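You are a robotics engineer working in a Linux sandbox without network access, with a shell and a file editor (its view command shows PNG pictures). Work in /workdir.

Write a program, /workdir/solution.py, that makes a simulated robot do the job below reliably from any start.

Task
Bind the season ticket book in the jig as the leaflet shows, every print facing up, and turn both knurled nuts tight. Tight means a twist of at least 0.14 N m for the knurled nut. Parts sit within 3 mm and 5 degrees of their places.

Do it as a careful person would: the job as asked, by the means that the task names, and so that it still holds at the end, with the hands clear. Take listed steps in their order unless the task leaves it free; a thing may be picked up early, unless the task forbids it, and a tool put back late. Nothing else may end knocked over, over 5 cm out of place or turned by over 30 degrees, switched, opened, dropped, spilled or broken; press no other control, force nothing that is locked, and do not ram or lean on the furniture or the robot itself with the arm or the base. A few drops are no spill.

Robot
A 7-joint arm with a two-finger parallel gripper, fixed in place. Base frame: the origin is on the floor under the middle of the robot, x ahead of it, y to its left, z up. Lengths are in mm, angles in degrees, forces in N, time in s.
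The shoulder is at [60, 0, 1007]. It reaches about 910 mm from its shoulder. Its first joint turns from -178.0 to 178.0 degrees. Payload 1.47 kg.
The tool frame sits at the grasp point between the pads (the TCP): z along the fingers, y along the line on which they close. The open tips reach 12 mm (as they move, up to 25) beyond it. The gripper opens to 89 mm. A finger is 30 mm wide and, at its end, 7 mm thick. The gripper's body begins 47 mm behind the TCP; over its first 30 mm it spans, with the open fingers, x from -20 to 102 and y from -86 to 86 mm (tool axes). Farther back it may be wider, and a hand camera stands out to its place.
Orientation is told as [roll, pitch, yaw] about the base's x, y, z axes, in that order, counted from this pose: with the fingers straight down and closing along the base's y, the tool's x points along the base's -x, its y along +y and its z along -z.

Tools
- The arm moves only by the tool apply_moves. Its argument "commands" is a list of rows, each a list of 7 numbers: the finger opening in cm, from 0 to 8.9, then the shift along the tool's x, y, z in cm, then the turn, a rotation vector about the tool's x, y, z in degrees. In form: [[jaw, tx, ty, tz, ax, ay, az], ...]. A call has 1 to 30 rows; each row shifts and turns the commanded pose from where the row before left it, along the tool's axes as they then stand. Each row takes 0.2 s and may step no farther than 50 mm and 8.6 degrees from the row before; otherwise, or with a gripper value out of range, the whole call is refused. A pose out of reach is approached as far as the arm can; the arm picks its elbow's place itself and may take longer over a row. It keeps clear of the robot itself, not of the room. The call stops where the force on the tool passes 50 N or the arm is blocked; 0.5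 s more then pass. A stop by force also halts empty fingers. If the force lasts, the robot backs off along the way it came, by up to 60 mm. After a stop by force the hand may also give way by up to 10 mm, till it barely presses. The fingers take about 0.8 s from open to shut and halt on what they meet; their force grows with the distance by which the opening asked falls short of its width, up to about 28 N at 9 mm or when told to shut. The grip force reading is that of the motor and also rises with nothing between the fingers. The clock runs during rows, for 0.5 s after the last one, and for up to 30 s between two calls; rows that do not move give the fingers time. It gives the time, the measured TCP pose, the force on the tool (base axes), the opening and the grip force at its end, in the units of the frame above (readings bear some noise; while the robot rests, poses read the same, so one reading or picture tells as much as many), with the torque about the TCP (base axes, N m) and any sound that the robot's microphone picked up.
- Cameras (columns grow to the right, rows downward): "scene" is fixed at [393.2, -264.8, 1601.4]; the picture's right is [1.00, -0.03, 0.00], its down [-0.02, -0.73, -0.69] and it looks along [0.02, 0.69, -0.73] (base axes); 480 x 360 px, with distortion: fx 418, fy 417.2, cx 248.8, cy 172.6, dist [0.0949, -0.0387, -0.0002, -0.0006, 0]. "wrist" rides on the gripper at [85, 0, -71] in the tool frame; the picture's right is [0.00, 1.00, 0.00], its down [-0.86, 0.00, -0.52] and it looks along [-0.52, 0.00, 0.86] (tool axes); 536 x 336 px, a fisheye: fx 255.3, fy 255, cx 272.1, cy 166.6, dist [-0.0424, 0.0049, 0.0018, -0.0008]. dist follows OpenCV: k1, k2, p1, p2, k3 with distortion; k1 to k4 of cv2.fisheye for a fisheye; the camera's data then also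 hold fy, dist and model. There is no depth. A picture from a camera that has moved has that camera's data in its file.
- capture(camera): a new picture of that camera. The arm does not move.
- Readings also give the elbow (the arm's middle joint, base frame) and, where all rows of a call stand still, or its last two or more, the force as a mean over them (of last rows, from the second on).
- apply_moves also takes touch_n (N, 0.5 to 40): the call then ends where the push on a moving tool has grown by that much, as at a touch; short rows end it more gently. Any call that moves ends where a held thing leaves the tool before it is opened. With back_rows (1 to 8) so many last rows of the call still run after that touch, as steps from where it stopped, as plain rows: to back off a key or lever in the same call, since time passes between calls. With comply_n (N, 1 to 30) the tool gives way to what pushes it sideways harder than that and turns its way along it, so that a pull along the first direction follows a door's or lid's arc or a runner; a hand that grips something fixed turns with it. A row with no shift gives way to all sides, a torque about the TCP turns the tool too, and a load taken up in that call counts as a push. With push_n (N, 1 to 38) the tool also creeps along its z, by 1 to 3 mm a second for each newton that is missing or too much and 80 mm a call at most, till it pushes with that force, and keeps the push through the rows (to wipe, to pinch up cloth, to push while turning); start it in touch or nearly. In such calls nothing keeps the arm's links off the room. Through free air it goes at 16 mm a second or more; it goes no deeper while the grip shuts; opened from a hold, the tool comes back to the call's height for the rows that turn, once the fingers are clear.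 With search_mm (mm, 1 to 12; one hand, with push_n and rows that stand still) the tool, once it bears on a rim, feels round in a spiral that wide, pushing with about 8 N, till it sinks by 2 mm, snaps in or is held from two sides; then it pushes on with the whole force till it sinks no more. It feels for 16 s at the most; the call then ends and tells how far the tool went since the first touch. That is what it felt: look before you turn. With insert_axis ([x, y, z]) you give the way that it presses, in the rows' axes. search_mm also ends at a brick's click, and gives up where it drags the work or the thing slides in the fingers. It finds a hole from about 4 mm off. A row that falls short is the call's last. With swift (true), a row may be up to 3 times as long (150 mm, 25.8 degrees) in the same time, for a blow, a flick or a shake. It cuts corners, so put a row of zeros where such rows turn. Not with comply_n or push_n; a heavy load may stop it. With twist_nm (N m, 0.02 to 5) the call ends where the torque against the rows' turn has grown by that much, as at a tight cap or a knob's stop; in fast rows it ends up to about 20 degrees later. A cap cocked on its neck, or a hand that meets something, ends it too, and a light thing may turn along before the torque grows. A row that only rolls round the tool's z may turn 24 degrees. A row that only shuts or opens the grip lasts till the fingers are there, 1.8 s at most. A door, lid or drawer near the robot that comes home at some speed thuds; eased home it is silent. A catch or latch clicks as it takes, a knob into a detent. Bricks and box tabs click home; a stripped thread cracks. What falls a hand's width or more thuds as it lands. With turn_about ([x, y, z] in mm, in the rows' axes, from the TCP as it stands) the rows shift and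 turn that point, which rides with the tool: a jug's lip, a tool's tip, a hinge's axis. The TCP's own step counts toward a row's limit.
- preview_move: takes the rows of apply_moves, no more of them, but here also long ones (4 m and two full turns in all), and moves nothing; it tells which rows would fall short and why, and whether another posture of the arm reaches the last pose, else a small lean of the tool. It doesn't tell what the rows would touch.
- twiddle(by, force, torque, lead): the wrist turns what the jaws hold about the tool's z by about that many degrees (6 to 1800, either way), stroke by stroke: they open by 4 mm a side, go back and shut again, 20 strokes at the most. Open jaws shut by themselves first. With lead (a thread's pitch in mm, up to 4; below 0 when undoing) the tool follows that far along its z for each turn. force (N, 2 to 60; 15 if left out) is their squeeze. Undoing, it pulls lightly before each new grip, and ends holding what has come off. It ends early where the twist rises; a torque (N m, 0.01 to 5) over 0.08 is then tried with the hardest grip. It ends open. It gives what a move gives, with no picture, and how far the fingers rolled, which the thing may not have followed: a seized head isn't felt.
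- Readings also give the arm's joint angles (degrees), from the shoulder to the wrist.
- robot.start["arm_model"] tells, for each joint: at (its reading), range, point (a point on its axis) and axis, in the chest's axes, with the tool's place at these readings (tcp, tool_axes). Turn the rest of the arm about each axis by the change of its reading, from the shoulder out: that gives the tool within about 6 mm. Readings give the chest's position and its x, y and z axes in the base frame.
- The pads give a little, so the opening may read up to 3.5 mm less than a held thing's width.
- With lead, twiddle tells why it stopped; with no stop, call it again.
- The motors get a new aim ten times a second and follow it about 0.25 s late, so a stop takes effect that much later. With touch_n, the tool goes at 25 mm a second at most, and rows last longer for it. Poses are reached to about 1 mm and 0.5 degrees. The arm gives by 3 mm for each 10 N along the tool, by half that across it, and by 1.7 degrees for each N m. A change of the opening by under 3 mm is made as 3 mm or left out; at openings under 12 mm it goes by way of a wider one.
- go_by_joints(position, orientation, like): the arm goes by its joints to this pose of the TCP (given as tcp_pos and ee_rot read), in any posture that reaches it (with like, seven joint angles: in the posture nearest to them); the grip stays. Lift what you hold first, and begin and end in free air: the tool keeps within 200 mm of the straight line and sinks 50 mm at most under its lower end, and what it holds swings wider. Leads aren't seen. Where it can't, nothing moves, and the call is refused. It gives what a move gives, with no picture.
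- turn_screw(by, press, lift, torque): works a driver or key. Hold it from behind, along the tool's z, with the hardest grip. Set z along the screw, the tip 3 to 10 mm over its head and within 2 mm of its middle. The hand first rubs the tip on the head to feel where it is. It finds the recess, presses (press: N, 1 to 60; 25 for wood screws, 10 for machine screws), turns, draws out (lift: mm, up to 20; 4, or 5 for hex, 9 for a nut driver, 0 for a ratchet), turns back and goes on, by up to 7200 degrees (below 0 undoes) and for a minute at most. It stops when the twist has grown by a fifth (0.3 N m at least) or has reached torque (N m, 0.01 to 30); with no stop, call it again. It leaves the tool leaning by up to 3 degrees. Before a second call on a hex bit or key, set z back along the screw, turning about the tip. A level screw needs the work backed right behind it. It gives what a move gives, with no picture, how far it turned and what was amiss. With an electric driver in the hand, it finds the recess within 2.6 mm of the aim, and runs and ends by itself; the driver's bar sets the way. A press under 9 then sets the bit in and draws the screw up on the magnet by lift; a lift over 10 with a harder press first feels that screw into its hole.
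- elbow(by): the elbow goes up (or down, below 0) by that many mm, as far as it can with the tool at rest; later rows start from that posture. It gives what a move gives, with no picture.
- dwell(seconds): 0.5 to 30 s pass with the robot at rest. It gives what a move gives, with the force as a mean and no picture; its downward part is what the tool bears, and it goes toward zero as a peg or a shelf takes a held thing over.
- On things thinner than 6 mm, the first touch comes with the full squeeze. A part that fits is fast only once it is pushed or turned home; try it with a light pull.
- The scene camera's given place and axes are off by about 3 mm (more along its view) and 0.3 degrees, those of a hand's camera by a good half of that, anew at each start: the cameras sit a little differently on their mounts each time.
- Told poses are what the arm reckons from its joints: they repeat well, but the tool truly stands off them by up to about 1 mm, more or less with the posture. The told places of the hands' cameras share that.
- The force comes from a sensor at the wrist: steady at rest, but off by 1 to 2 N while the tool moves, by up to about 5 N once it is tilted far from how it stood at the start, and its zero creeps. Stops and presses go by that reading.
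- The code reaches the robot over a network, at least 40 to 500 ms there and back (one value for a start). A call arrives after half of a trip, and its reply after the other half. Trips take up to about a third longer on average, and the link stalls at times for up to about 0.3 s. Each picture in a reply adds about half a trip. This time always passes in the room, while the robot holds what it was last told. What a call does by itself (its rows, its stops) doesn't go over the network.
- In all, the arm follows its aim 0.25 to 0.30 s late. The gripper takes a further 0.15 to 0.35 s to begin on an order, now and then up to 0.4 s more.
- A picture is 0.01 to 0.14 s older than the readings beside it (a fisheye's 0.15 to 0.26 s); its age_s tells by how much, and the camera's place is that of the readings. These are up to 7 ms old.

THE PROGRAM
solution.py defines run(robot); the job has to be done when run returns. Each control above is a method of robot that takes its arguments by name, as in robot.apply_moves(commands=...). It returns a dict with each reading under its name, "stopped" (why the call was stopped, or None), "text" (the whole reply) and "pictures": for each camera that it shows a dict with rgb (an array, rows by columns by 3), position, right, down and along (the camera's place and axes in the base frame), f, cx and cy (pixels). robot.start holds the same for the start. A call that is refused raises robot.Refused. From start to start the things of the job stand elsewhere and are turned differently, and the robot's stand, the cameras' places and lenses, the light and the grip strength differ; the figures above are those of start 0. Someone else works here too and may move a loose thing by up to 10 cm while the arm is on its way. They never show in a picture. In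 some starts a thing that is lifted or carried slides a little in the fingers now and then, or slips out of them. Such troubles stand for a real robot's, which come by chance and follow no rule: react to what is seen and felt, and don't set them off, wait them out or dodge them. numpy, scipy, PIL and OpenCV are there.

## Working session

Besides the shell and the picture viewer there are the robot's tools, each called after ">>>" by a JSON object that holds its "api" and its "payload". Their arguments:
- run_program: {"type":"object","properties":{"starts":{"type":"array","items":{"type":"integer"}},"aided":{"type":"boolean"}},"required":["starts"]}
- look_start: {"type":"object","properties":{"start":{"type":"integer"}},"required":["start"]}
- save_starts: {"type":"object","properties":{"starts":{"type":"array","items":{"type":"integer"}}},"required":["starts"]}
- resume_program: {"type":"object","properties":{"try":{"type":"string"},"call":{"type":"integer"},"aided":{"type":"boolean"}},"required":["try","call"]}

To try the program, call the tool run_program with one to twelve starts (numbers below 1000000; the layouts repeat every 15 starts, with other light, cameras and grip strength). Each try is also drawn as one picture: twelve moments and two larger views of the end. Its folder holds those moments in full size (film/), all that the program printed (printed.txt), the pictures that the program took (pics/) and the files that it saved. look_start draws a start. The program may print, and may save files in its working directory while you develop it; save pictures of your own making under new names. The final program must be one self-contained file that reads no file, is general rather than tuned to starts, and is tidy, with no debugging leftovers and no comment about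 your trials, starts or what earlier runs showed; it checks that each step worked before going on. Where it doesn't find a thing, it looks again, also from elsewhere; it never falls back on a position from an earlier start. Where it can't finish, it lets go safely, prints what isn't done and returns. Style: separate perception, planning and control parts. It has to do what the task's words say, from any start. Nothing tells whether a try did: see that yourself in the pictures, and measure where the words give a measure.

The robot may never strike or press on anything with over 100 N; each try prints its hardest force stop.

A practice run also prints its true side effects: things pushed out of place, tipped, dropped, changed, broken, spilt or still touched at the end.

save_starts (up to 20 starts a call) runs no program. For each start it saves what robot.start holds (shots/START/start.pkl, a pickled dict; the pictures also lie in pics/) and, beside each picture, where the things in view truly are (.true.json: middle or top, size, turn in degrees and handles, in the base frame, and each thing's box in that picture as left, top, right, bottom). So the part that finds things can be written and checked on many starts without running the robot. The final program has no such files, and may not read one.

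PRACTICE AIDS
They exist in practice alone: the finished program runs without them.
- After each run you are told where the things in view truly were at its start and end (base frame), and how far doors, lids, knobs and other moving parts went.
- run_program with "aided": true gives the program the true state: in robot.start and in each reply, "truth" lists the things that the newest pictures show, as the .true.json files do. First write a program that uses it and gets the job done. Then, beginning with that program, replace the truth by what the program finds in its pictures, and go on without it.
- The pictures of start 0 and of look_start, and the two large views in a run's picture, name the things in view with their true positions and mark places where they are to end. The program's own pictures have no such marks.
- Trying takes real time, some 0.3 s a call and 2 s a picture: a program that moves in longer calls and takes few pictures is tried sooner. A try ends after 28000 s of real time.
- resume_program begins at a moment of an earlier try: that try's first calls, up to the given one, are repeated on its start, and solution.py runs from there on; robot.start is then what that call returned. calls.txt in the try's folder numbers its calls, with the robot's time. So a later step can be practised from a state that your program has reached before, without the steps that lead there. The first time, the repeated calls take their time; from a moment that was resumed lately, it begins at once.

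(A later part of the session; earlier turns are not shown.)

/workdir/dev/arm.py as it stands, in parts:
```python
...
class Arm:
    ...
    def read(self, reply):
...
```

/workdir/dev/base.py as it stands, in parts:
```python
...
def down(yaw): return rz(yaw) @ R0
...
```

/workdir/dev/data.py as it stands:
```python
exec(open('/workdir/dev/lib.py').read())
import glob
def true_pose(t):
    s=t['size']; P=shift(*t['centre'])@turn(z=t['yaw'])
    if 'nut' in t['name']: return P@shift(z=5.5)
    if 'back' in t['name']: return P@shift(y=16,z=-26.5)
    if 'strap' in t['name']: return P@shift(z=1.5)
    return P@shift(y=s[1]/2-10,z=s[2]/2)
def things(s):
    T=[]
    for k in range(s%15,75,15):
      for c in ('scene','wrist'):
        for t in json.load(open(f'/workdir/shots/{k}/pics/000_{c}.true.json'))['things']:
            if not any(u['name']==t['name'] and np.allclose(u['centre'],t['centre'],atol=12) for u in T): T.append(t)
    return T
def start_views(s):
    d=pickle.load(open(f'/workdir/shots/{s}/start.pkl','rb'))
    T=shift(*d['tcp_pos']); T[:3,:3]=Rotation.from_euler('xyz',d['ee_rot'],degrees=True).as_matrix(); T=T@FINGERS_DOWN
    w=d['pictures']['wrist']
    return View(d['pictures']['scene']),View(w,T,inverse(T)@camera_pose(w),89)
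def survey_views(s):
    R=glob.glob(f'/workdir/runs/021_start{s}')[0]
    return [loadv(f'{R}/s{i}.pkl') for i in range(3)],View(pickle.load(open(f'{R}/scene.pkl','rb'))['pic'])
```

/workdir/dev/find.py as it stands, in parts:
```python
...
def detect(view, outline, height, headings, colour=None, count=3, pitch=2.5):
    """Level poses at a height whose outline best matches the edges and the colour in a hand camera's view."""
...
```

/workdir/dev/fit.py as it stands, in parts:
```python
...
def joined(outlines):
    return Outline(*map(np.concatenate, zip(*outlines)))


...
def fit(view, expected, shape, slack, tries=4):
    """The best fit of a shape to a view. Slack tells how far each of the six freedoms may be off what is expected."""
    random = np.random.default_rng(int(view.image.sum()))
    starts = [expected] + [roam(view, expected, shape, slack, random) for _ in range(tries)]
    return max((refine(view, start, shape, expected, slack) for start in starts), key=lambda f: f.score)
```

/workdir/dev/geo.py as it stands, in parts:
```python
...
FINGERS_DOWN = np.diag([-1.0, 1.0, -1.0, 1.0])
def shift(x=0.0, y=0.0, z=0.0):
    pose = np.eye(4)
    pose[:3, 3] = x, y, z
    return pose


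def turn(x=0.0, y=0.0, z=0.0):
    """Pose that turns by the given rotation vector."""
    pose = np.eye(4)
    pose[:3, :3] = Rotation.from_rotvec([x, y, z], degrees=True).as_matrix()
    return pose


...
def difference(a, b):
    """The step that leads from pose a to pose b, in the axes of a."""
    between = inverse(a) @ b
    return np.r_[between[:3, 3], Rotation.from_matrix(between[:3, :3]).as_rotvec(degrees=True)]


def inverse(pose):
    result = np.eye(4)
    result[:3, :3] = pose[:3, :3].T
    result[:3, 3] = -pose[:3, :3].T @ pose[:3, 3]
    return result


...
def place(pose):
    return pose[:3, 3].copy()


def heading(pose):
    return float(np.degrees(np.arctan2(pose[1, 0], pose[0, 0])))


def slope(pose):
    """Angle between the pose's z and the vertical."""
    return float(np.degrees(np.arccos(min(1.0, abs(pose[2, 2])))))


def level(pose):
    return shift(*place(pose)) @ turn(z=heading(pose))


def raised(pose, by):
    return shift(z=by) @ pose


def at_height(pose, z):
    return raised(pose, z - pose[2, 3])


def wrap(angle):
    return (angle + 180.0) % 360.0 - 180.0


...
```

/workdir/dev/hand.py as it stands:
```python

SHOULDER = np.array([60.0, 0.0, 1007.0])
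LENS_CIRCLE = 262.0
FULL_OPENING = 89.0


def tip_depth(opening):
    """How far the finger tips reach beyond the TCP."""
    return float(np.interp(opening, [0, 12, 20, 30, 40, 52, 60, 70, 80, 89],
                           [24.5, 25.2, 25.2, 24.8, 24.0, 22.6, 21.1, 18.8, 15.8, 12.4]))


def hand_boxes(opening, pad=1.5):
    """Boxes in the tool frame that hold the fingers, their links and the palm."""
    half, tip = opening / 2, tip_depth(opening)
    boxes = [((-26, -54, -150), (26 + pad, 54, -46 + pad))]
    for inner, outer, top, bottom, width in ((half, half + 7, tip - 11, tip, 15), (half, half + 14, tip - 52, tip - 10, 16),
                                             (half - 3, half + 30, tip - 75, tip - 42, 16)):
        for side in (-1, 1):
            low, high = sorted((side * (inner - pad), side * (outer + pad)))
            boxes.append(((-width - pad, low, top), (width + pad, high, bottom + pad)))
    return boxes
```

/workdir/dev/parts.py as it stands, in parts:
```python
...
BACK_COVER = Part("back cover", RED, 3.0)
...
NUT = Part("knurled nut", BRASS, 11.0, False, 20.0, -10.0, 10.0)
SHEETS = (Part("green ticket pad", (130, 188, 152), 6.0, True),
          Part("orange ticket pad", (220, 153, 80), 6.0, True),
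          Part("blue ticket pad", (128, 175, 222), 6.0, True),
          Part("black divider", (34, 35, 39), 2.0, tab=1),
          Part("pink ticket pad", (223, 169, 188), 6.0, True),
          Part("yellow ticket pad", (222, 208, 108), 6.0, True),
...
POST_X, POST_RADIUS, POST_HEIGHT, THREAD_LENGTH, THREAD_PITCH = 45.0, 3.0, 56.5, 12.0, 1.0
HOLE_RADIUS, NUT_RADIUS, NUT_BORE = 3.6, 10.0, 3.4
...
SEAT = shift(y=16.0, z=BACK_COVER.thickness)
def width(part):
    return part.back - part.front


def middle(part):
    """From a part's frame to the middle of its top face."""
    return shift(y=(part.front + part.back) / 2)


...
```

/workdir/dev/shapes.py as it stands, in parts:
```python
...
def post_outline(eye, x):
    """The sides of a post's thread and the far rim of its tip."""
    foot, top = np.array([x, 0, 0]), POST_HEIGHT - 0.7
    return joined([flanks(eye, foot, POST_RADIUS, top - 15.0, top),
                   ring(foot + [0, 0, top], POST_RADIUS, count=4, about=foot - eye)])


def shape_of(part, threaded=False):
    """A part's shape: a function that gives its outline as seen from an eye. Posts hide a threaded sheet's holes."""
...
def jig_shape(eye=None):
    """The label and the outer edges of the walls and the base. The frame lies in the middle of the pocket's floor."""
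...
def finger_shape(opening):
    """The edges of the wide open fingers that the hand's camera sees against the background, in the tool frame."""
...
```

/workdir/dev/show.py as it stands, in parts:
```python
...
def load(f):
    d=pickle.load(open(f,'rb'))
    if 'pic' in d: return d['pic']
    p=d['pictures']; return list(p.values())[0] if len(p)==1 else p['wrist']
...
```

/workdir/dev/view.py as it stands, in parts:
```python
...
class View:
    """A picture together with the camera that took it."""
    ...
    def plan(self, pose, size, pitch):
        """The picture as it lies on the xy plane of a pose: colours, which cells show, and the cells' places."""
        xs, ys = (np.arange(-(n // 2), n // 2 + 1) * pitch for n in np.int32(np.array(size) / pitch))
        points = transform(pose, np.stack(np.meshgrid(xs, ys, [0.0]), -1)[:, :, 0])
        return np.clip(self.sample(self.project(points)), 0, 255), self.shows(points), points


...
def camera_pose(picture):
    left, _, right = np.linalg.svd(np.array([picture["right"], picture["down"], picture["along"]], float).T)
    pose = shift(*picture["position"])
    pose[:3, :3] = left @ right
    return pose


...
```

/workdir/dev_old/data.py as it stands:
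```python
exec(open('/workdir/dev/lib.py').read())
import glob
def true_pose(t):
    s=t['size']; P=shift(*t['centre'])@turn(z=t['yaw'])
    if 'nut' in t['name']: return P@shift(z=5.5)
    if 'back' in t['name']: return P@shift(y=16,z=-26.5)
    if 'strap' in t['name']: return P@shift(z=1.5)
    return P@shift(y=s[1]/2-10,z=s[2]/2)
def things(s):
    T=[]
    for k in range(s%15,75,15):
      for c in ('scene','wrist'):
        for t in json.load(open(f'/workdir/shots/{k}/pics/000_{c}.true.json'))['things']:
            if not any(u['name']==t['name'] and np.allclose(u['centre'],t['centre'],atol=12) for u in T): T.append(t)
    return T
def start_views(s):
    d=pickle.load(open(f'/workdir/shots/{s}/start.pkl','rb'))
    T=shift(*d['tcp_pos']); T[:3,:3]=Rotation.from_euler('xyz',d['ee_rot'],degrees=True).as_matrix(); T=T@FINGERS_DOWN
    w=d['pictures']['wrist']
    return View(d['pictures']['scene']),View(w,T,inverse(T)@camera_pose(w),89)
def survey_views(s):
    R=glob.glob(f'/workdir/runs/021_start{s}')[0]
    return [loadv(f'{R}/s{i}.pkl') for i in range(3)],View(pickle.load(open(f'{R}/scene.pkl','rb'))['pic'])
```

View /workdir/start0/pics/000_scene.png

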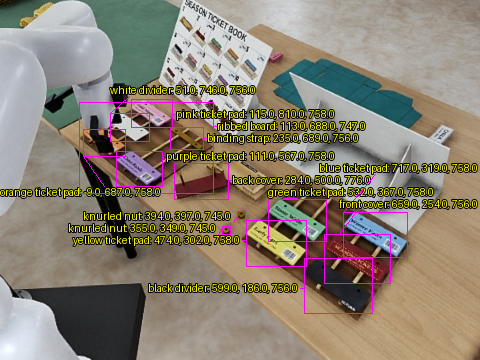

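```bash
cd /workdir; cat dev/t12.py; cat dev/t11.py; ls runs/021_start0 runs/017_start0; cat dev/show.py; python3 -c "
import json
for t in json.load(open('shots/0/pics/000_scene.true.json'))['things']: print(t)
"
```

```text
import os; os.environ['PARTS']='geo parts hand view fit shapes find'
exec(open('/workdir/dev/data.py').read())
for s in range(12):
    W,S=survey_views(s); o=[]
    for v in W:
        op=v.opening; v.opening=None
        f=fit(v,v.tool,finger_shape(op),np.array([2.5,2.5,2.5,.01,.01,.01])); o.append(f'{difference(v.tool,f.pose)[:3]} {f.support:.2f}')
    print(s,*o)
import os; os.environ['PARTS']='geo parts hand view fit shapes find'
exec(open('/workdir/dev/data.py').read())
import time
R='/workdir/runs/017_start0/'
cases=[('007_held',0),('009_beside-35',0),('011_over',0),('014_held',1),('016_beside-35',1),('020_over',1),('030_held',3),('031_beside-50',3),('032_beside-35',3),('044_held',5),('051_held',6),('062_held',8),('063_beside-50',8),('066_over',8)]
rng=np.random.default_rng(1); ims=[]
for n,k in cases:
    v=loadv(R+n+'.pkl'); part=SHEETS[k]; sh=sheet_shape(part)
    P=v.tool@inverse(shift(y=-16,z=-part.thickness-6)@FINGERS_DOWN@shift(z=-tip_depth(50)))@middle(part)
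    shm=lambda eye: sh(eye)._replace(points=sh(eye).points+[0,16,0])
    sl=np.array([2,.4,3,6,3,.4]); F=[]; t0=time.time()
    for i in range(10):
        F.append(fit(v,P@nudge(rng.normal(size=6)*sl*(i>0)),shm,sl))
    b=max(F,key=lambda f:f.score); e=np.array([difference(b.pose,f.pose) for f in F])
    print(n,difference(P,b.pose),'sup %.2f sc %.2f'%(b.support,b.score),'bad',int((np.abs(e)>[.5,.5,.7,1.5,1,.5]).any(1).sum()),'max',np.abs(e).max(0),round((time.time()-t0)/10,2))
    ims.append(draw(v,[(b.pose,shm(None))],scale=2,pad=10))
tile('/workdir/v/a.png',ims,5)
runs/017_start0:
001_jig.pkl
002_cover.pkl
003_cover_held.pkl
004_cover_over.pkl
005_cover_in.pkl
006_green.pkl
007_held.pkl
008_beside-50.pkl
009_beside-35.pkl
010_beside-22.pkl
011_over.pkl
012_placed.pkl
013_orange.pkl
014_held.pkl
015_beside-50.pkl
016_beside-35.pkl
017_beside-22.pkl
018_over.pkl
019_over.pkl
020_over.pkl
021_placed.pkl
022_blue.pkl
023_held.pkl
024_beside-50.pkl
025_beside-35.pkl
026_beside-22.pkl
027_over.pkl
028_placed.pkl
029_black.pkl
030_held.pkl
031_beside-50.pkl
032_beside-35.pkl
033_beside-22.pkl
034_over.pkl
035_over.pkl
036_over.pkl
037_over.pkl
038_over.pkl
039_placed.pkl
040_pink.pkl
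041_held.pkl
042_beside-50.pkl
043_yellow.pkl
044_held.pkl
045_beside-50.pkl
046_beside-35.pkl
047_beside-22.pkl
048_over.pkl
049_placed.pkl
050_purple.pkl
051_held.pkl
052_beside-50.pkl
053_white.pkl
054_held.pkl
055_beside-50.pkl
056_beside-35.pkl
057_beside-22.pkl
058_over.pkl
059_over.pkl
060_placed.pkl
061_front.pkl
062_held.pkl
063_beside-50.pkl
064_beside-35.pkl
065_beside-22.pkl
066_over.pkl
067_over.pkl
068_over.pkl
069_over.pkl
070_over.pkl
cal.pkl
calls.txt
film
film.png
pics
printed.txt
solution.py

runs/021_start0:
calls.txt
film
film.png
pics
printed.txt
s0.pkl
s1.pkl
s2.pkl
scene.pkl
solution.py
import sys,pickle,cv2,numpy as np
def load(f):
    d=pickle.load(open(f,'rb'))
    if 'pic' in d: return d['pic']
    p=d['pictures']; return list(p.values())[0] if len(p)==1 else p['wrist']
def sheet(out,ims,cols):
    ims=list(ims)
    while len(ims)%cols: ims.append(ims[0]*0)
    cv2.imwrite(out,np.vstack([np.hstack(ims[i:i+cols]) for i in range(0,len(ims),cols)]))
if __name__=='__main__':
    out,sc,cols=sys.argv[1],float(sys.argv[2]),int(sys.argv[3])
    ims=[cv2.resize((load(f)['rgb'][...,::-1] if f.endswith('pkl') else cv2.imread(f)),(int(536*sc),int(336*sc)),interpolation=cv2.INTER_CUBIC if sc>1 else cv2.INTER_AREA) for f in sys.argv[4:]]
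    for im,f in zip(ims,sys.argv[4:]): cv2.putText(im,f.split('/')[-1][:-4],(2,12),0,.45,(0,255,255))
    sheet(out,ims,cols)
{'name': 'back cover', 'centre': [284.0, 500.0, 776.0], 'size': [140.0, 52.0, 60.0], 'yaw': 13.0, 'tilt': 5, 'foot_top_z': [740.0, 812.0], 'box': [174, 163, 228, 199]}
{'name': 'green ticket pad', 'centre': [532.0, 367.0, 758.0], 'size': [140.0, 52.0, 6.0], 'yaw': -42.0, 'tilt': 0, 'foot_top_z': [755.0, 761.0], 'box': [268, 199, 326, 241]}
{'name': 'orange ticket pad', 'centre': [-9.0, 687.0, 758.0], 'size': [140.0, 52.0, 6.0], 'yaw': -45.0, 'tilt': 0, 'foot_top_z': [755.0, 761.0], 'box': [83, 129, 125, 156]}
{'name': 'blue ticket pad', 'centre': [717.0, 319.0, 758.0], 'size': [140.0, 52.0, 6.0], 'yaw': -42.0, 'tilt': 0, 'foot_top_z': [755.0, 761.0], 'box': [343, 212, 407, 257]}
{'name': 'black divider', 'centre': [599.0, 186.0, 756.0], 'size': [140.0, 59.0, 2.0], 'yaw': -42.0, 'tilt': 0, 'foot_top_z': [755.0, 757.0], 'box': [304, 258, 372, 313]}
{'name': 'pink ticket pad', 'centre': [115.0, 810.0, 758.0], 'size': [140.0, 52.0, 6.0], 'yaw': -45.0, 'tilt': 0, 'foot_top_z': [755.0, 761.0], 'box': [131, 99, 172, 127]}
{'name': 'yellow ticket pad', 'centre': [474.0, 302.0, 758.0], 'size': [140.0, 52.0, 6.0], 'yaw': -42.0, 'tilt': 0, 'foot_top_z': [755.0, 761.0], 'box': [246, 220, 306, 266]}
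{'name': 'purple ticket pad', 'centre': [111.0, 567.0, 758.0], 'size': [140.0, 52.0, 6.0], 'yaw': -45.0, 'tilt': 0, 'foot_top_z': [755.0, 761.0], 'box': [116, 151, 162, 186]}
{'name': 'white divider', 'centre': [51.0, 746.0, 756.0], 'size': [140.0, 59.0, 2.0], 'yaw': -45.0, 'tilt': 0, 'foot_top_z': [755.0, 757.0], 'box': [110, 113, 149, 141]}
{'name': 'front cover', 'centre': [659.0, 254.0, 756.0], 'size': [140.0, 52.0, 3.0], 'yaw': -42.0, 'tilt': 0, 'foot_top_z': [755.0, 758.0], 'box': [324, 234, 390, 283]}
{'name': 'binding strap', 'centre': [235.0, 689.0, 756.0], 'size': [132.0, 18.0, 3.0], 'yaw': -45.0, 'tilt': 0, 'foot_top_z': [755.0, 758.0], 'box': [170, 127, 203, 149]}
{'name': 'knurled nut', 'centre': [355.0, 349.0, 745.0], 'size': [20.0, 20.0, 11.0], 'yaw': 116.0, 'tilt': 0, 'foot_top_z': [740.0, 751.0], 'box': [222, 226, 230, 234]}
{'name': 'knurled nut', 'centre': [394.0, 397.0, 745.0], 'size': [20.0, 20.0, 11.0], 'yaw': -77.0, 'tilt': 0, 'foot_top_z': [740.0, 751.0], 'box': [237, 211, 245, 219]}
{'name': 'ribbed board', 'centre': [113.0, 688.0, 747.0], 'size': [320.0, 250.0, 15.0], 'yaw': -45.0, 'tilt': 0, 'foot_top_z': [740.0, 755.0], 'box': [79, 102, 213, 193]}
```

```bash
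cd /workdir; python3 dev/show.py v/a.png 1 3 runs/021_start0/s?.pkl runs/021_start3/s?.pkl runs/021_start2/s?.pkl runs/021_start11/s?.pkl; python3 - <<'E'
import os; os.environ['PARTS']='geo parts hand view fit shapes find'
exec(open('/workdir/dev/data.py').read())
for s in range(15):
    T=things(s)
    print(s,[(t['name'][:4],[int(x) for x in t['centre']],int(t['yaw']),t['tilt']) for t in T if 'nut' in t['name'] or 'back' in t['name'] or 'jig' in t['name']])
print({t['name'] for s in range(15) for t in things(s)})
E
```

```text
0 [('back', [284, 500, 776], 13, 5), ('knur', [355, 349, 745], 116, 0), ('knur', [394, 397, 745], -77, 0)]
1 [('back', [228, 526, 785], -36, 0), ('knur', [336, 297, 745], 147, 0), ('knur', [313, 333, 745], -130, 0)]
2 [('back', [533, 446, 782], 93, 10), ('knur', [720, 18, 745], 125, 0), ('knur', [355, 162, 745], 4, 0)]
3 [('back', [468, 432, 770], -42, 0), ('knur', [390, 285, 745], -97, 0), ('knur', [335, 269, 745], -37, 0)]
4 [('back', [210, 616, 785], -61, 0), ('knur', [333, 515, 745], 107, 0), ('knur', [292, 467, 745], 155, 0)]
5 [('back', [225, 527, 785], -74, 0), ('knur', [417, 178, 745], 68, 0), ('knur', [486, 505, 745], -112, 0)]
6 [('back', [354, 434, 780], 51, 9), ('knur', [477, 509, 745], 167, 0), ('knur', [376, 349, 745], 50, 0)]
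7 [('back', [356, 306, 770], -63, 0), ('knur', [94, 417, 745], 19, 0), ('knur', [443, 504, 745], 66, 0)]
8 [('back', [230, 616, 785], -49, 0), ('knur', [343, 441, 745], 178, 0), ('knur', [527, 542, 745], -162, 0)]
9 [('back', [213, 580, 785], -41, 0), ('knur', [422, 345, 745], -30, 0), ('knur', [253, 410, 745], -69, 0)]
10 [('back', [397, 300, 770], -42, 0), ('knur', [619, 412, 745], 165, 0), ('knur', [363, 436, 745], -18, 0)]
11 [('back', [217, 558, 785], -45, 0), ('knur', [-9, 558, 745], 20, 0), ('knur', [344, 337, 745], -82, 0)]
12 [('back', [389, 415, 777], 17, 6), ('knur', [374, 348, 745], -70, 0), ('knur', [460, 562, 745], 30, 0)]
13 [('back', [88, 513, 770], -40, 0), ('knur', [517, 410, 745], 60, 0), ('knur', [460, 108, 745], 149, 0)]
14 [('back', [317, 423, 770], 95, 0), ('knur', [368, 320, 745], -22, 0), ('knur', [406, 372, 745], -153, 0)]
{'back cover', 'white slide', 'binding strap', 'orange ticket pad', 'front cover', 'white divider', 'box leaflet', 'ticket book leaflet', 'black divider', 'yellow ticket pad', 'green ticket pad', 'ribbed board', 'purple ticket pad', 'pink ticket pad', 'knurled nut', 'blue ticket pad'}
```

View /workdir/v/a.png

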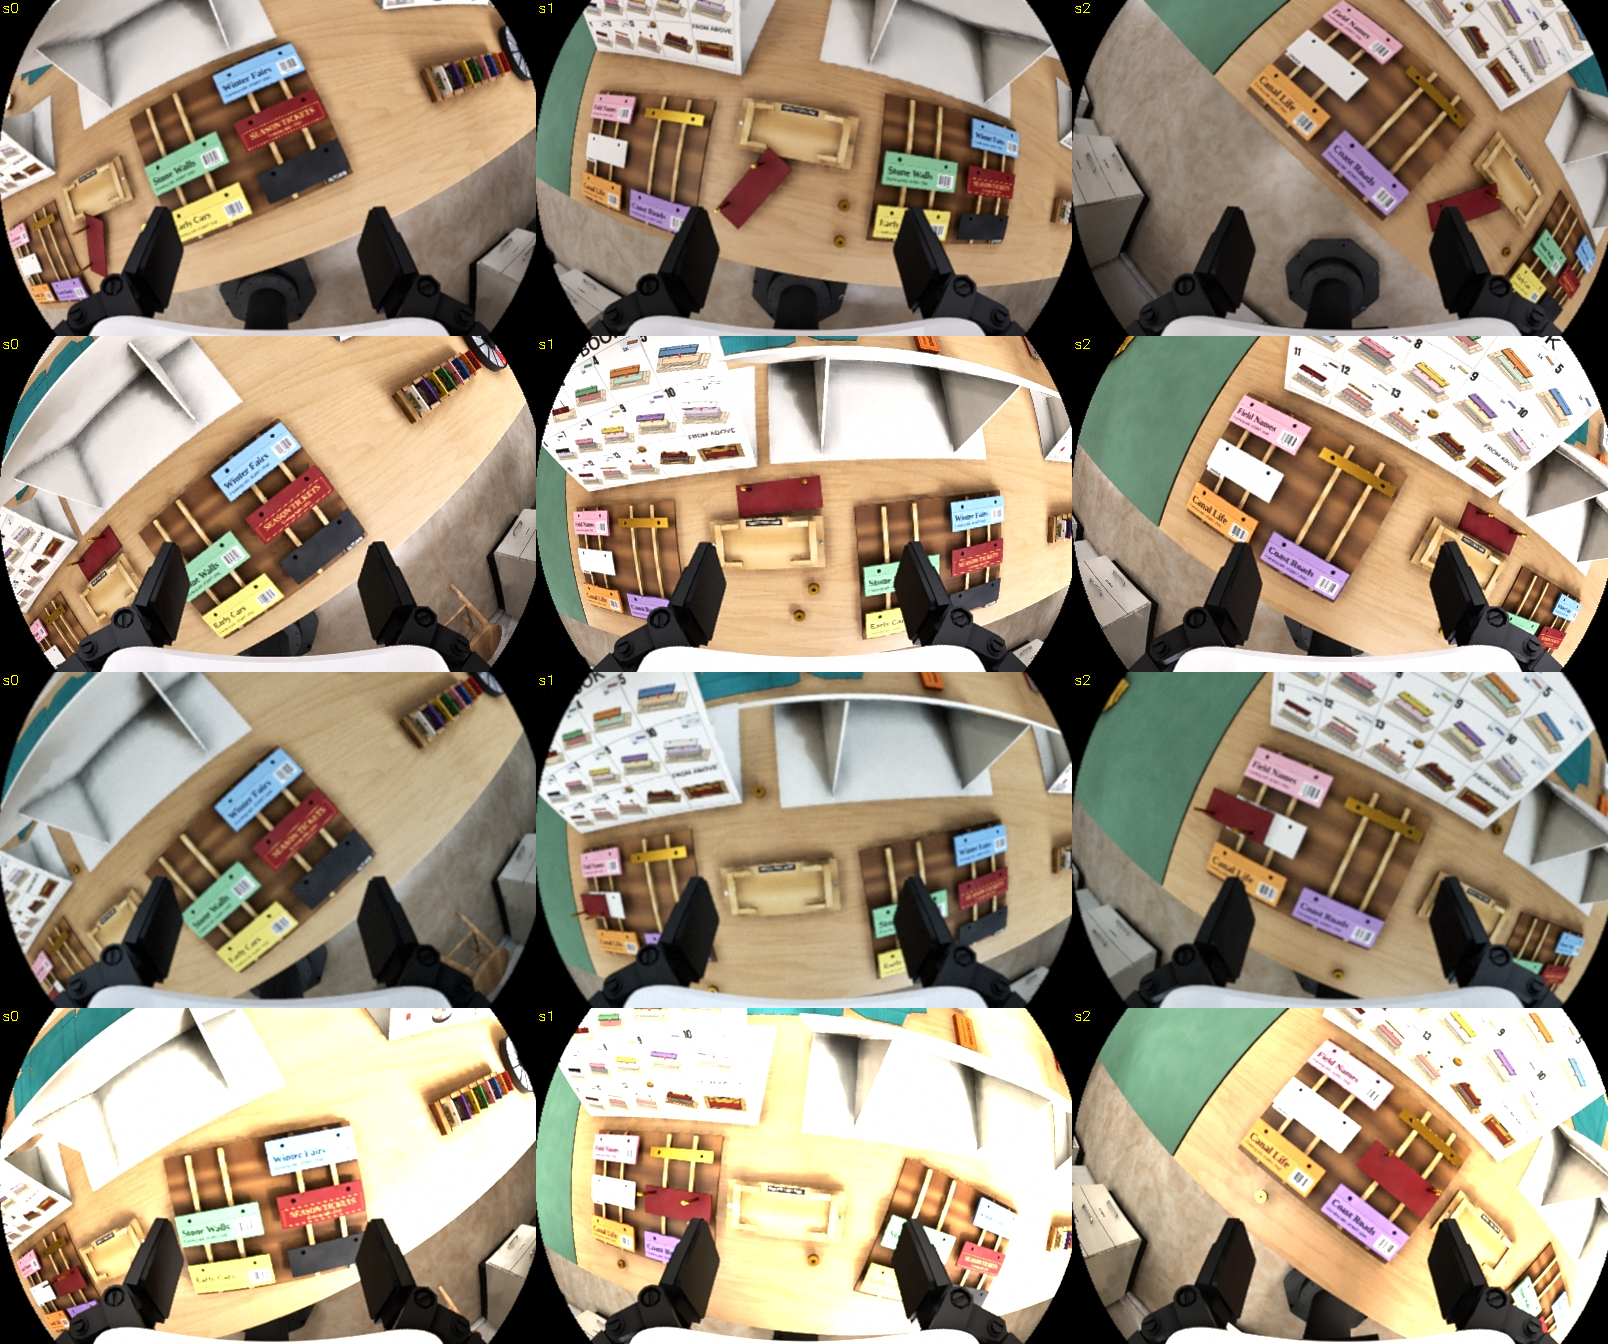

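```bash
cd /workdir; tail -15 runs/017_start0/printed.txt | cut -c1-400; grep -n -i "sank\|search\|felt" runs/0{18,19,20}*/calls.txt | head -5 | cut -c1-400; grep -n -i "sank" runs/0{18,19,20}*/printed.txt | head -5 | cut -c1-600; cat dev/e12.py
```

```text
   try 3 False [ 0.04  1.09  2.33 -0.19  0.2   0.07] [-0.3 -0.3  0.5] [ 0.02 -0.04  0.01]
   settle 2 [-0.8   0.01  0.16 -0.17 -0.22  0.07]
   try 4 False [-0.85 -1.11  1.73 -0.19  0.2   0.07] [-0.2 -0.2  0.3] [-0.09  0.01  0.03]
Traceback (most recent call last):
  File "solution.py", line 595, in run
    if j.sheet(part,stack): stack+=part.thickness
       ~~~~~~~^^^^^^^^^^^^
  File "solution.py", line 577, in sheet
    else: raise RuntimeError('no')
          ^^^^^^^^^^^^^^^^^^^^^^^^
RuntimeError: no
runs/020_start0/printed.txt:20:search (0, 0) depth 42.6 [-0.5  0.5  0.9] stopped in row 2: it sank and bears agai (array([ 0.1, -0.1,  0.1,  0.3,  0.1, -0. ]), np.float64(0.92))
runs/020_start0/printed.txt:21:    he tool's z of: [280.0, -120.0] | the tool went since the first touch: [0.0, -2.8, -36.4] | chest position: [-0.0, 0.0, 1006.9] | chest axes: [[1.0, 0.0, 0.0], [0.0, 1.0, 0.0], [0.0, 0.0, 1.0]] | stopped in row 2: it sank and bears again, or is held from two sides; the commanded pose is now the measured one
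runs/020_start0/printed.txt:22:search (0.8, 0.8) depth 42.7 [-0.7  0.2  1.1] stopped in row 2: it sank and bears agai (array([-0. , -0. , -0. ,  0.3, -0. , -0. ]), np.float64(0.82))
runs/020_start0/printed.txt:24:search (-0.8, 0.8) depth 42.4 [-1.2 -0.4  1.3] stopped in row 2: it sank and bears agai (array([ 0.1,  0. ,  0. , -0.1,  0. ,  0. ]), np.float64(0.89))
runs/020_start0/printed.txt:26:search (-0.8, -0.8) depth 42.4 [-1.  -0.1  0.8] stopped in row 2: it sank and bears agai (array([-0.2, -0. ,  0.2,  0.8,  0.1,  0.1]), np.float64(0.76))
def run(robot):
    robot.start['pictures']=robot.capture(camera='wrist')['pictures']
    a=Arm(robot); a.jaw=0; a.mount=np.load('/workdir/v/M0.npy')
    p0=a.pose; c=raised(p0,-4.5)
    a.move(c)
    shape=sheet_shape(SHEETS[1]); H=inverse(shift(y=-16,z=-12)@FINGERS_DOWN@shift(z=-tip_depth(50)))
    def held():
        nonlocal H
        v=a.look(); f=fit(v,a.pose@H,shape,[2,2,2,2,2,2],(4,3,2,1.5)); d=difference(a.pose@H,f.pose); H=inverse(a.pose)@f.pose
        return d.round(1),round(f.support,2)
    print(held())
    offs=[(0,0),(.8,.8),(-.8,.8),(-.8,-.8),(.8,-.8),(0,1.3)]
    def s2(o,amp=1.2,n=5,dz=.2):
        path=[o@shift(amp*.6*np.sin(i*2*np.pi/(n*1.7)),amp*np.sin(i*2*np.pi/n),dz*i) for i in range(1,30)]
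        a.follow(path,touch_n=5)
    def s1(o,amp=1.2,n=6):
        path=[o@shift(amp*np.cos(i*2*np.pi/n),amp*np.sin(i*2*np.pi/n)) for i in range(0,12)]
        a.follow(path,push_n=3)
    def s3(o):
        a.follow([o],push_n=4,search_mm=2); print('   ',a.text[-300:].replace('\n',' | ') if k==1 else '')
    for name,s in (('slow',s2),('push',s1),('search',s3)):
      for k,(x,y) in enumerate(offs):
        o=c@shift(x,y); a.move(o,rest=2)
        s(o)
        z=p0[2,3]-a.pose[2,3]
        print(name,(x,y),'depth',round(z,1),a.force,(a.stopped or '')[:40],held())
        a.aim=at_height(a.aim,a.pose[2,3]) if name!='slow' else a.aim
        a.move(c,step=3); 
        e=c[2,3]-a.pose[2,3]
        if abs(e)>1.2: print('   zerr',e); a.aim=raised(a.aim,-e); a.move(c)
    snap(a,'s1')
```

```bash
cd /workdir/dev; cat > plan.py <<'E'

# ---------------------------------------------------------------------------------------------------------------
# Planning
# ---------------------------------------------------------------------------------------------------------------

CARRY_HEIGHT = 855.0
LONGEST_STRETCH, WIDEST_SPIN = 642.0, 155.0
OVERHANG = 6.0
Grasp = namedtuple("Grasp", "tool jaw direct")


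def bearing(pose):
    return float(np.degrees(np.arctan2(pose[1, 3] - SHOULDER[1], pose[0, 3] - SHOULDER[0])))


def wrist_spin(pose):
    """About the angle of the last joint at a tool pose."""
    return wrap(bearing(pose) - heading(pose))


def stretch(pose):
    """Distance from the shoulder to the wrist that a tool pose asks for."""
    flange = place(pose) - 247.0 * pose[:3, 2] - SHOULDER
    along = flange @ pose[:3, 2]
    return float(np.hypot(along, np.sqrt(flange @ flange - along ** 2) - 76.0))


def reachable(pose):
    return max(stretch(pose), stretch(raised(pose, 60.0))) < LONGEST_STRETCH and abs(wrist_spin(pose)) < WIDEST_SPIN


def line(start, end, step):
    """Poses along the straight way from start to end, at most a step apart."""
    rotation = difference(start, end)[3:]
    way = place(end) - place(start)
    count = int(max(1, np.ceil(np.linalg.norm(way) / step), np.ceil(np.linalg.norm(rotation) / 8.0)))
    return [shift(*way * t) @ start @ turn(*rotation * t) for t in np.arange(1, count + 1) / count]


def swing(start, end, step=45.0):
    """Poses from start to end, turning the wrist the way that its range allows."""
    spin = wrist_spin(start), wrist_spin(end)
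    yaw = bearing(start) - spin[0], bearing(start) + wrap(bearing(end) - bearing(start)) - spin[1]
    lean = [difference(turn(z=y) @ turn(x=180), shift(*-place(p)) @ p)[3:] for y, p in zip(yaw, (start, end))]
    way = place(end) - place(start)
    count = int(max(1, np.ceil(np.linalg.norm(way) / step),
                    np.ceil(np.hypot(yaw[1] - yaw[0], np.linalg.norm(lean[1] - lean[0])) / 7.5)))
    return [shift(*place(start) + way * t) @ turn(z=yaw[0] + (yaw[1] - yaw[0]) * t) @ turn(x=180)
            @ turn(*lean[0] + (lean[1] - lean[0]) * t) for t in np.arange(1, count + 1) / count]


def route(start, end):
    """Up to carrying height, across, and down."""
    high = [at_height(pose, max(CARRY_HEIGHT, pose[2, 3])) for pose in (start, end)]
    return line(start, high[0], 25.0) + swing(*high) + line(high[1], end, 25.0)


def viewpoint(direction, radius, height=1045.0, lean=30.0):
    """A tool pose from which the hand's camera looks down on the table."""
    return shift(*SHOULDER[:2]) @ turn(z=direction) @ shift(x=radius, z=height) @ turn(x=180) @ turn(y=lean)


def sheet_grasps(part):
    """Grasps by the long edges. Those near an end, with the hand leaning, are for parts that lie far off."""
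    for offset, lean in ((0, 0), (0, 4), (49, 8), (49, 15), (49, 22), (49, 30), (49, 38)):
        for side in (1, -1):
            if offset and side == part.tab:
                continue
            tips = shift(x=side * offset, z=7.5 * np.sin(np.radians(lean)) - part.thickness - OVERHANG)
            hand = turn(z=90 - 90 * side) @ FINGERS_DOWN @ turn(y=lean) @ shift(z=-tip_depth(width(part) - 2))
            yield Grasp(middle(part) @ tips @ hand, width(part) + 12.0, offset == 0)


def cover_grasps():
    for side in (1, -1):
        yield Grasp(shift(x=side * POST_X, z=POST_HEIGHT - 8.0) @ turn(z=90 - 90 * side) @ FINGERS_DOWN, 40.0, True)


def nut_grasps(pose):
    for spin in (90, -90, 135, -135, 45, -45, 0):
        tool = turn(z=bearing(pose) - spin - heading(pose)) @ turn(x=180)
        yield Grasp(shift(z=2.5 - NUT.thickness) @ tool @ shift(z=-tip_depth(2 * NUT_RADIUS)), 32.0, True)


def grasps_of(part, pose):
    """The grasps that the arm can reach, the best first."""
    grasps = nut_grasps(pose) if part is NUT else cover_grasps() if part is BACK_COVER else sheet_grasps(part)
    return [grasp for grasp in grasps if reachable(pose @ grasp.tool)]
E
cat > arm.py <<'E'

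# ---------------------------------------------------------------------------------------------------------------
# Control
# ---------------------------------------------------------------------------------------------------------------


class Trouble(Exception):
    """A step has not worked out."""


class Arm:
    """Moves the tool to poses of the base frame and keeps track of the pose last commanded."""

    def __init__(self, robot):
        self.robot = robot
        self.aim = np.eye(4)
        self.read(robot.start)
        self.mount = inverse(self.pose) @ camera_pose(robot.start["pictures"]["wrist"])
        self.jaw = FULL_OPENING

    def read(self, reply):
        self.pose = shift(*reply["tcp_pos"])
        self.pose[:3, :3] = Rotation.from_euler("xyz", reply["ee_rot"], degrees=True).as_matrix()
        self.pose = self.pose @ FINGERS_DOWN
        self.force = np.array(reply["wrist_force"], float)
        self.moment = np.array(reply["moment"], float)
        self.opening = float(reply["grip_width"])
        self.stopped = reply.get("stopped")
        self.text = reply["text"]
        if self.stopped or not near(self.aim, self.pose, 1.8, 0.9):
            self.aim = self.pose
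        return not self.stopped

    def look(self):
        picture = self.robot.capture(camera="wrist")["pictures"]["wrist"]
        keep(self, picture)  #dbg
        return View(picture, self.pose, self.mount, self.opening)

    def overview(self):
        return View(self.robot.capture(camera="scene")["pictures"]["scene"])

    def follow(self, path, rest=1, **options):
        """Run through closely spaced poses. Returns whether nothing stopped the tool."""
        poses = [self.aim, *path] + [path[-1]] * rest
        steps = [difference(a, b) for a, b in zip(poses, poses[1:])]
        rows = [[self.jaw / 10, *(step[:3] / 10).tolist(), *step[3:].tolist()] for step in steps]
        for first in range(0, len(rows), 30):
            self.aim = poses[min(first + 30, len(rows))]
            if not self.read(self.robot.apply_moves(commands=rows[first:first + 30], **options)):
                return False
        return True

    def move(self, target, step=25.0, rest=1, **options):
        return self.follow(line(self.aim, target, step), rest, **options)

    def travel(self, target):
        if not self.follow(route(self.aim, target), rest=2):
            raise Trouble("the arm was stopped on its way: " + self.stopped)

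    def settle(self, target):
        """Go to a pose in free air as exactly as the arm can."""
        self.move(target, step=15.0)
        for _ in range(3):
            if near(self.pose, target, 0.3, 0.25):
                break
            self.aim = self.pose
            self.move(target)

    def lower(self, by, touch=3.0, step=4.0):
        """Go straight down till something is touched. Returns whether the way was free."""
        return self.move(raised(self.aim, -by), step, touch_n=touch)

    def feel(self, force=4.0, radius=2.0):
        """Push lightly and circle, so that what is held finds its way over a rim."""
        self.follow([self.aim], push_n=force, search_mm=radius)

    def grip(self, jaw):
        self.jaw = float(jaw)
        self.follow([self.aim])

    def reposture(self, target):
        """Go to a pose in the plain posture: elbow up, the arm in one upright plane."""
        like = [bearing(target), 10.0, 0.0, 100.0, 0.0, 70.0, wrist_spin(target)]
        angles = Rotation.from_matrix((target @ FINGERS_DOWN)[:3, :3]).as_euler("xyz", degrees=True)
        self.aim = target
        self.read(self.robot.go_by_joints(position=place(target).tolist(), orientation=angles.tolist(), like=like))
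E
cat >> geo.py <<'E'
E
python3 - <<'E'
s=open('/workdir/dev/geo.py').read()
s=s.replace('''def inverse(pose):''','''def near(a, b, distance, angle=180.0):
    step = difference(a, b)
    return np.linalg.norm(step[:3]) < distance and np.linalg.norm(step[3:]) < angle


def inverse(pose):''')
open('/workdir/dev/geo.py','w').write(s)
E
cat > dbg.py <<'E'

import pickle
np.set_printoptions(precision=2,suppress=True,linewidth=190)
class D: n=0; tag=''; calls=0; truth=None; t=0
def keep(a,picture):
    D.n+=1
    pickle.dump(dict(pic=picture,tool=a.pose,opening=a.opening,mount=a.mount,truth=D.truth),open(f'{D.n:03d}_{D.tag}.pkl','wb'))
def say(*x):
    print(f'[{D.calls} p{D.n} {D.t:.0f}s]',*[round(float(v),2) if isinstance(v,(float,np.floating)) else v for v in x])
def state(a):
    return f'z {a.pose[2,3]:.1f} F {a.force} M {a.moment} w {a.opening} {(a.stopped or "")[:90]}'
class Spy:
    def __init__(s,r):
        s.r=r; s.start=r.start; s.Refused=r.Refused; D.truth=r.start.get('truth')
        if 'wrist' not in (s.start.get('pictures') or {}): s.start['pictures']=r.capture(camera='wrist')['pictures']
    def __getattr__(s,n):
        f=getattr(s.r,n)
        def g(**k):
            rep=f(**k); D.calls+=1; D.t=rep.get('time_s',D.t); D.truth=rep.get('truth',D.truth)
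            for l in rep['text'].split('\n'):
                if 'sound' in l or 'heard' in l or 'microphone' in l: say('SOUND',l[:150])
            return rep
        return g
def true_pose(t):
    s=t['size']; P=shift(*t['centre'])@turn(z=t['yaw'])
    if 'nut' in t['name']: return P@shift(z=5.5)
    if 'back' in t['name']: return P@shift(y=16,z=-26.5)
    if 'strap' in t['name']: return P@shift(z=1.5)
    return P@shift(y=s[1]/2-10,z=s[2]/2)
E
cat > b.sh <<'E'
cd /workdir/dev; cat geo.py parts.py hand.py view.py fit.py shapes.py find.py plan.py arm.py dbg.py "$@" > ../solution.py
E
cat > e14.py <<'E'
def posts_shape(eye):
    return joined([post_outline(eye, -POST_X), post_outline(eye, POST_X)])
HELD=np.array([3,.4,4,6,3,.4])
class Job:
    def __init__(s,robot):
        s.arm=Arm(robot); s.T={}; s.nuts=[]; s.spare=[]; s.stack=0.0
    def note(s):
        for t in D.truth:
            if 'nut' in t['name']:
                if not any(np.allclose(t['centre'],u['centre'],atol=8) for u in s.nuts): s.nuts.append(t)
            else: s.T[t['name']]=t
    def survey(s,robot):
        a=s.arm; p=robot.start['pictures']['scene']; o=np.array(p['position']); d=np.array(p['along']); b=bearing(shift(*o+d*(750-o[2])/d[2]))
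        a.reposture(viewpoint(b-32,450,1060,0)); s.views=[]; D.tag='survey'
        for db,r in ((-32,560),(0,560),(32,560),(32,440),(0,440),(-32,440)):
            a.travel(viewpoint(b+db,r)); s.views.append(a.look()); s.note()
        M=[]
        for v in s.views:
            op=v.opening; v.opening=None; f=fit(v,v.tool,finger_shape(op),np.array([2.5,2.5,2.5,.01,.01,.01])); v.opening=op; M.append(difference(v.tool,f.pose)[:3])
        a.mount=shift(*-np.median(M,0))@a.mount
        for v in s.views: v.pose=v.tool@a.mount
        v=s.views[4]; J=detect(v,jig_shape(),752,np.arange(0,360,5))[0]
        J=fit(v,J,jig_shape,np.array([3,3,.5,.01,.01,3])).pose
        a.travel(J@shift(20,0,90)@FINGERS_DOWN); D.tag='jig'
        f=fit(a.look(),J,jig_shape,np.array([2,2,.5,.01,.01,1])); s.jig=at_height(f.pose,752); say('jig',place(f.pose),heading(f.pose),f.support)
    def pick(s,part,P):
        a=s.arm; shape=shape_of(part); D.tag=part.name.split()[0]
        g=grasps_of(part,P)[0]; a.jaw=g.jaw
        a.travel(raised(P@g.tool,58 if part is BACK_COVER else 45))
        sl=np.array([3,3,3,5,5,3] if part is BACK_COVER else [2,2,.5,.01,.01,.01] if part is NUT else [3,3,1,1,1,3])
        f=fit(a.look(),P,shape,sl); say(part.name,'seen',difference(P,f.pose),f.support,'direct',g.direct); P=f.pose if slope(f.pose)>3 else level(f.pose)
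        a.settle(raised(P@g.tool,36 if part is BACK_COVER else 16))
        if not a.move(P@g.tool,step=4,touch_n=3): say('  !!',state(a))
        a.grip(0); H=inverse(a.pose)@P; say('  grip',state(a))
        a.move(raised(a.aim,35),step=12,rest=2)
        if g.direct and part in SHEETS: s.spare.append(P@middle(part)@shift(z=-part.thickness))
        return s.held(part,H)[0],g
    def held(s,part,H):
        a=s.arm; v=a.look()
        sl=np.array([2,1.5,3,1,3,3] if part is BACK_COVER else [2,.3,1,1,1,.01] if part is NUT else HELD)
        f=fit(v,a.pose@H,shape_of(part),sl); say('  held',difference(a.pose@H,f.pose),f.support,a.opening)
        return inverse(a.pose)@f.pose,v
    def cover(s):
        a=s.arm; H,g=s.pick(BACK_COVER,true_pose(s.T['back cover'])); seat=s.jig@SEAT
        a.travel(raised(seat@inverse(H),14)); H,v=s.held(BACK_COVER,H)
        a.settle(raised(seat@inverse(H),10)); a.lower(13,step=1.5); say('  cover at',difference(seat,a.pose@H),state(a))
        a.grip(30); a.move(raised(a.aim,50),rest=2)
        f=fit(a.look(),seat,shape_of(BACK_COVER),np.array([1.5,1.5,2,2,2,1.5])); say('  seated',difference(seat,f.pose),f.support); s.posts=at_height(level(f.pose),seat[2,3])
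    def see_posts(s,v):
        f=fit(v,s.posts,posts_shape,np.array([1,1,.4,.01,.01,.8])); say('  posts',difference(s.jig@SEAT,f.pose),f.support); return f.pose
    def sheet(s,part):
        a=s.arm; H,g=s.pick(part,true_pose(s.T[part.name]))
        if not g.direct:
            P=s.spare[0]@shift(z=part.thickness)@inverse(middle(part))
            a.travel(raised(P@inverse(H),12)); a.lower(14); say('  laid',difference(P,a.pose@H),state(a)); a.grip(g.jaw)
            H,g=s.pick(part,P)
        over=shift(z=POST_HEIGHT+part.thickness+4)
        a.travel(s.posts@shift(y=-35)@over@inverse(H)); H,v=s.held(part,H); s.posts=s.see_posts(v)
        a.settle(s.posts@over@inverse(H))
        rest=s.posts@shift(z=s.stack+part.thickness)
        gap=lambda:(a.pose@H)[2,3]-rest[2,3]
        for k in range(4):
            a.lower(gap()); say('  lower: gap',gap(),'below tips',POST_HEIGHT-s.stack-gap(),difference(rest,a.pose@H)[:2],state(a))
            if gap()<OVERHANG+1.5: break
            a.feel(); say('  feel: gap',gap(),difference(rest,a.pose@H)[:2],state(a))
            if gap()<OVERHANG+1.5: break
        else: raise Trouble('no')
        a.grip(width(part)+10)
        a.move(raised(s.posts@over@inverse(H),8),rest=2); v=a.look()
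        f=fit(v,rest,shape_of(part,True),np.array([1,1,3,3,3,1])); say('  placed',difference(rest,f.pose),f.support); s.see_posts(v)
        s.stack+=part.thickness
def run(robot):
    robot=Spy(robot); j=Job(robot); j.survey(robot); j.cover()
    for part in SHEETS: j.sheet(part)
    pickle.dump((j.arm.mount,j.jig,j.posts,j.nuts),open('state.pk','wb'))
E
sh b.sh e14.py; python3 -c "exec(open('/workdir/solution.py').read())"
```

```text
(no output)
```

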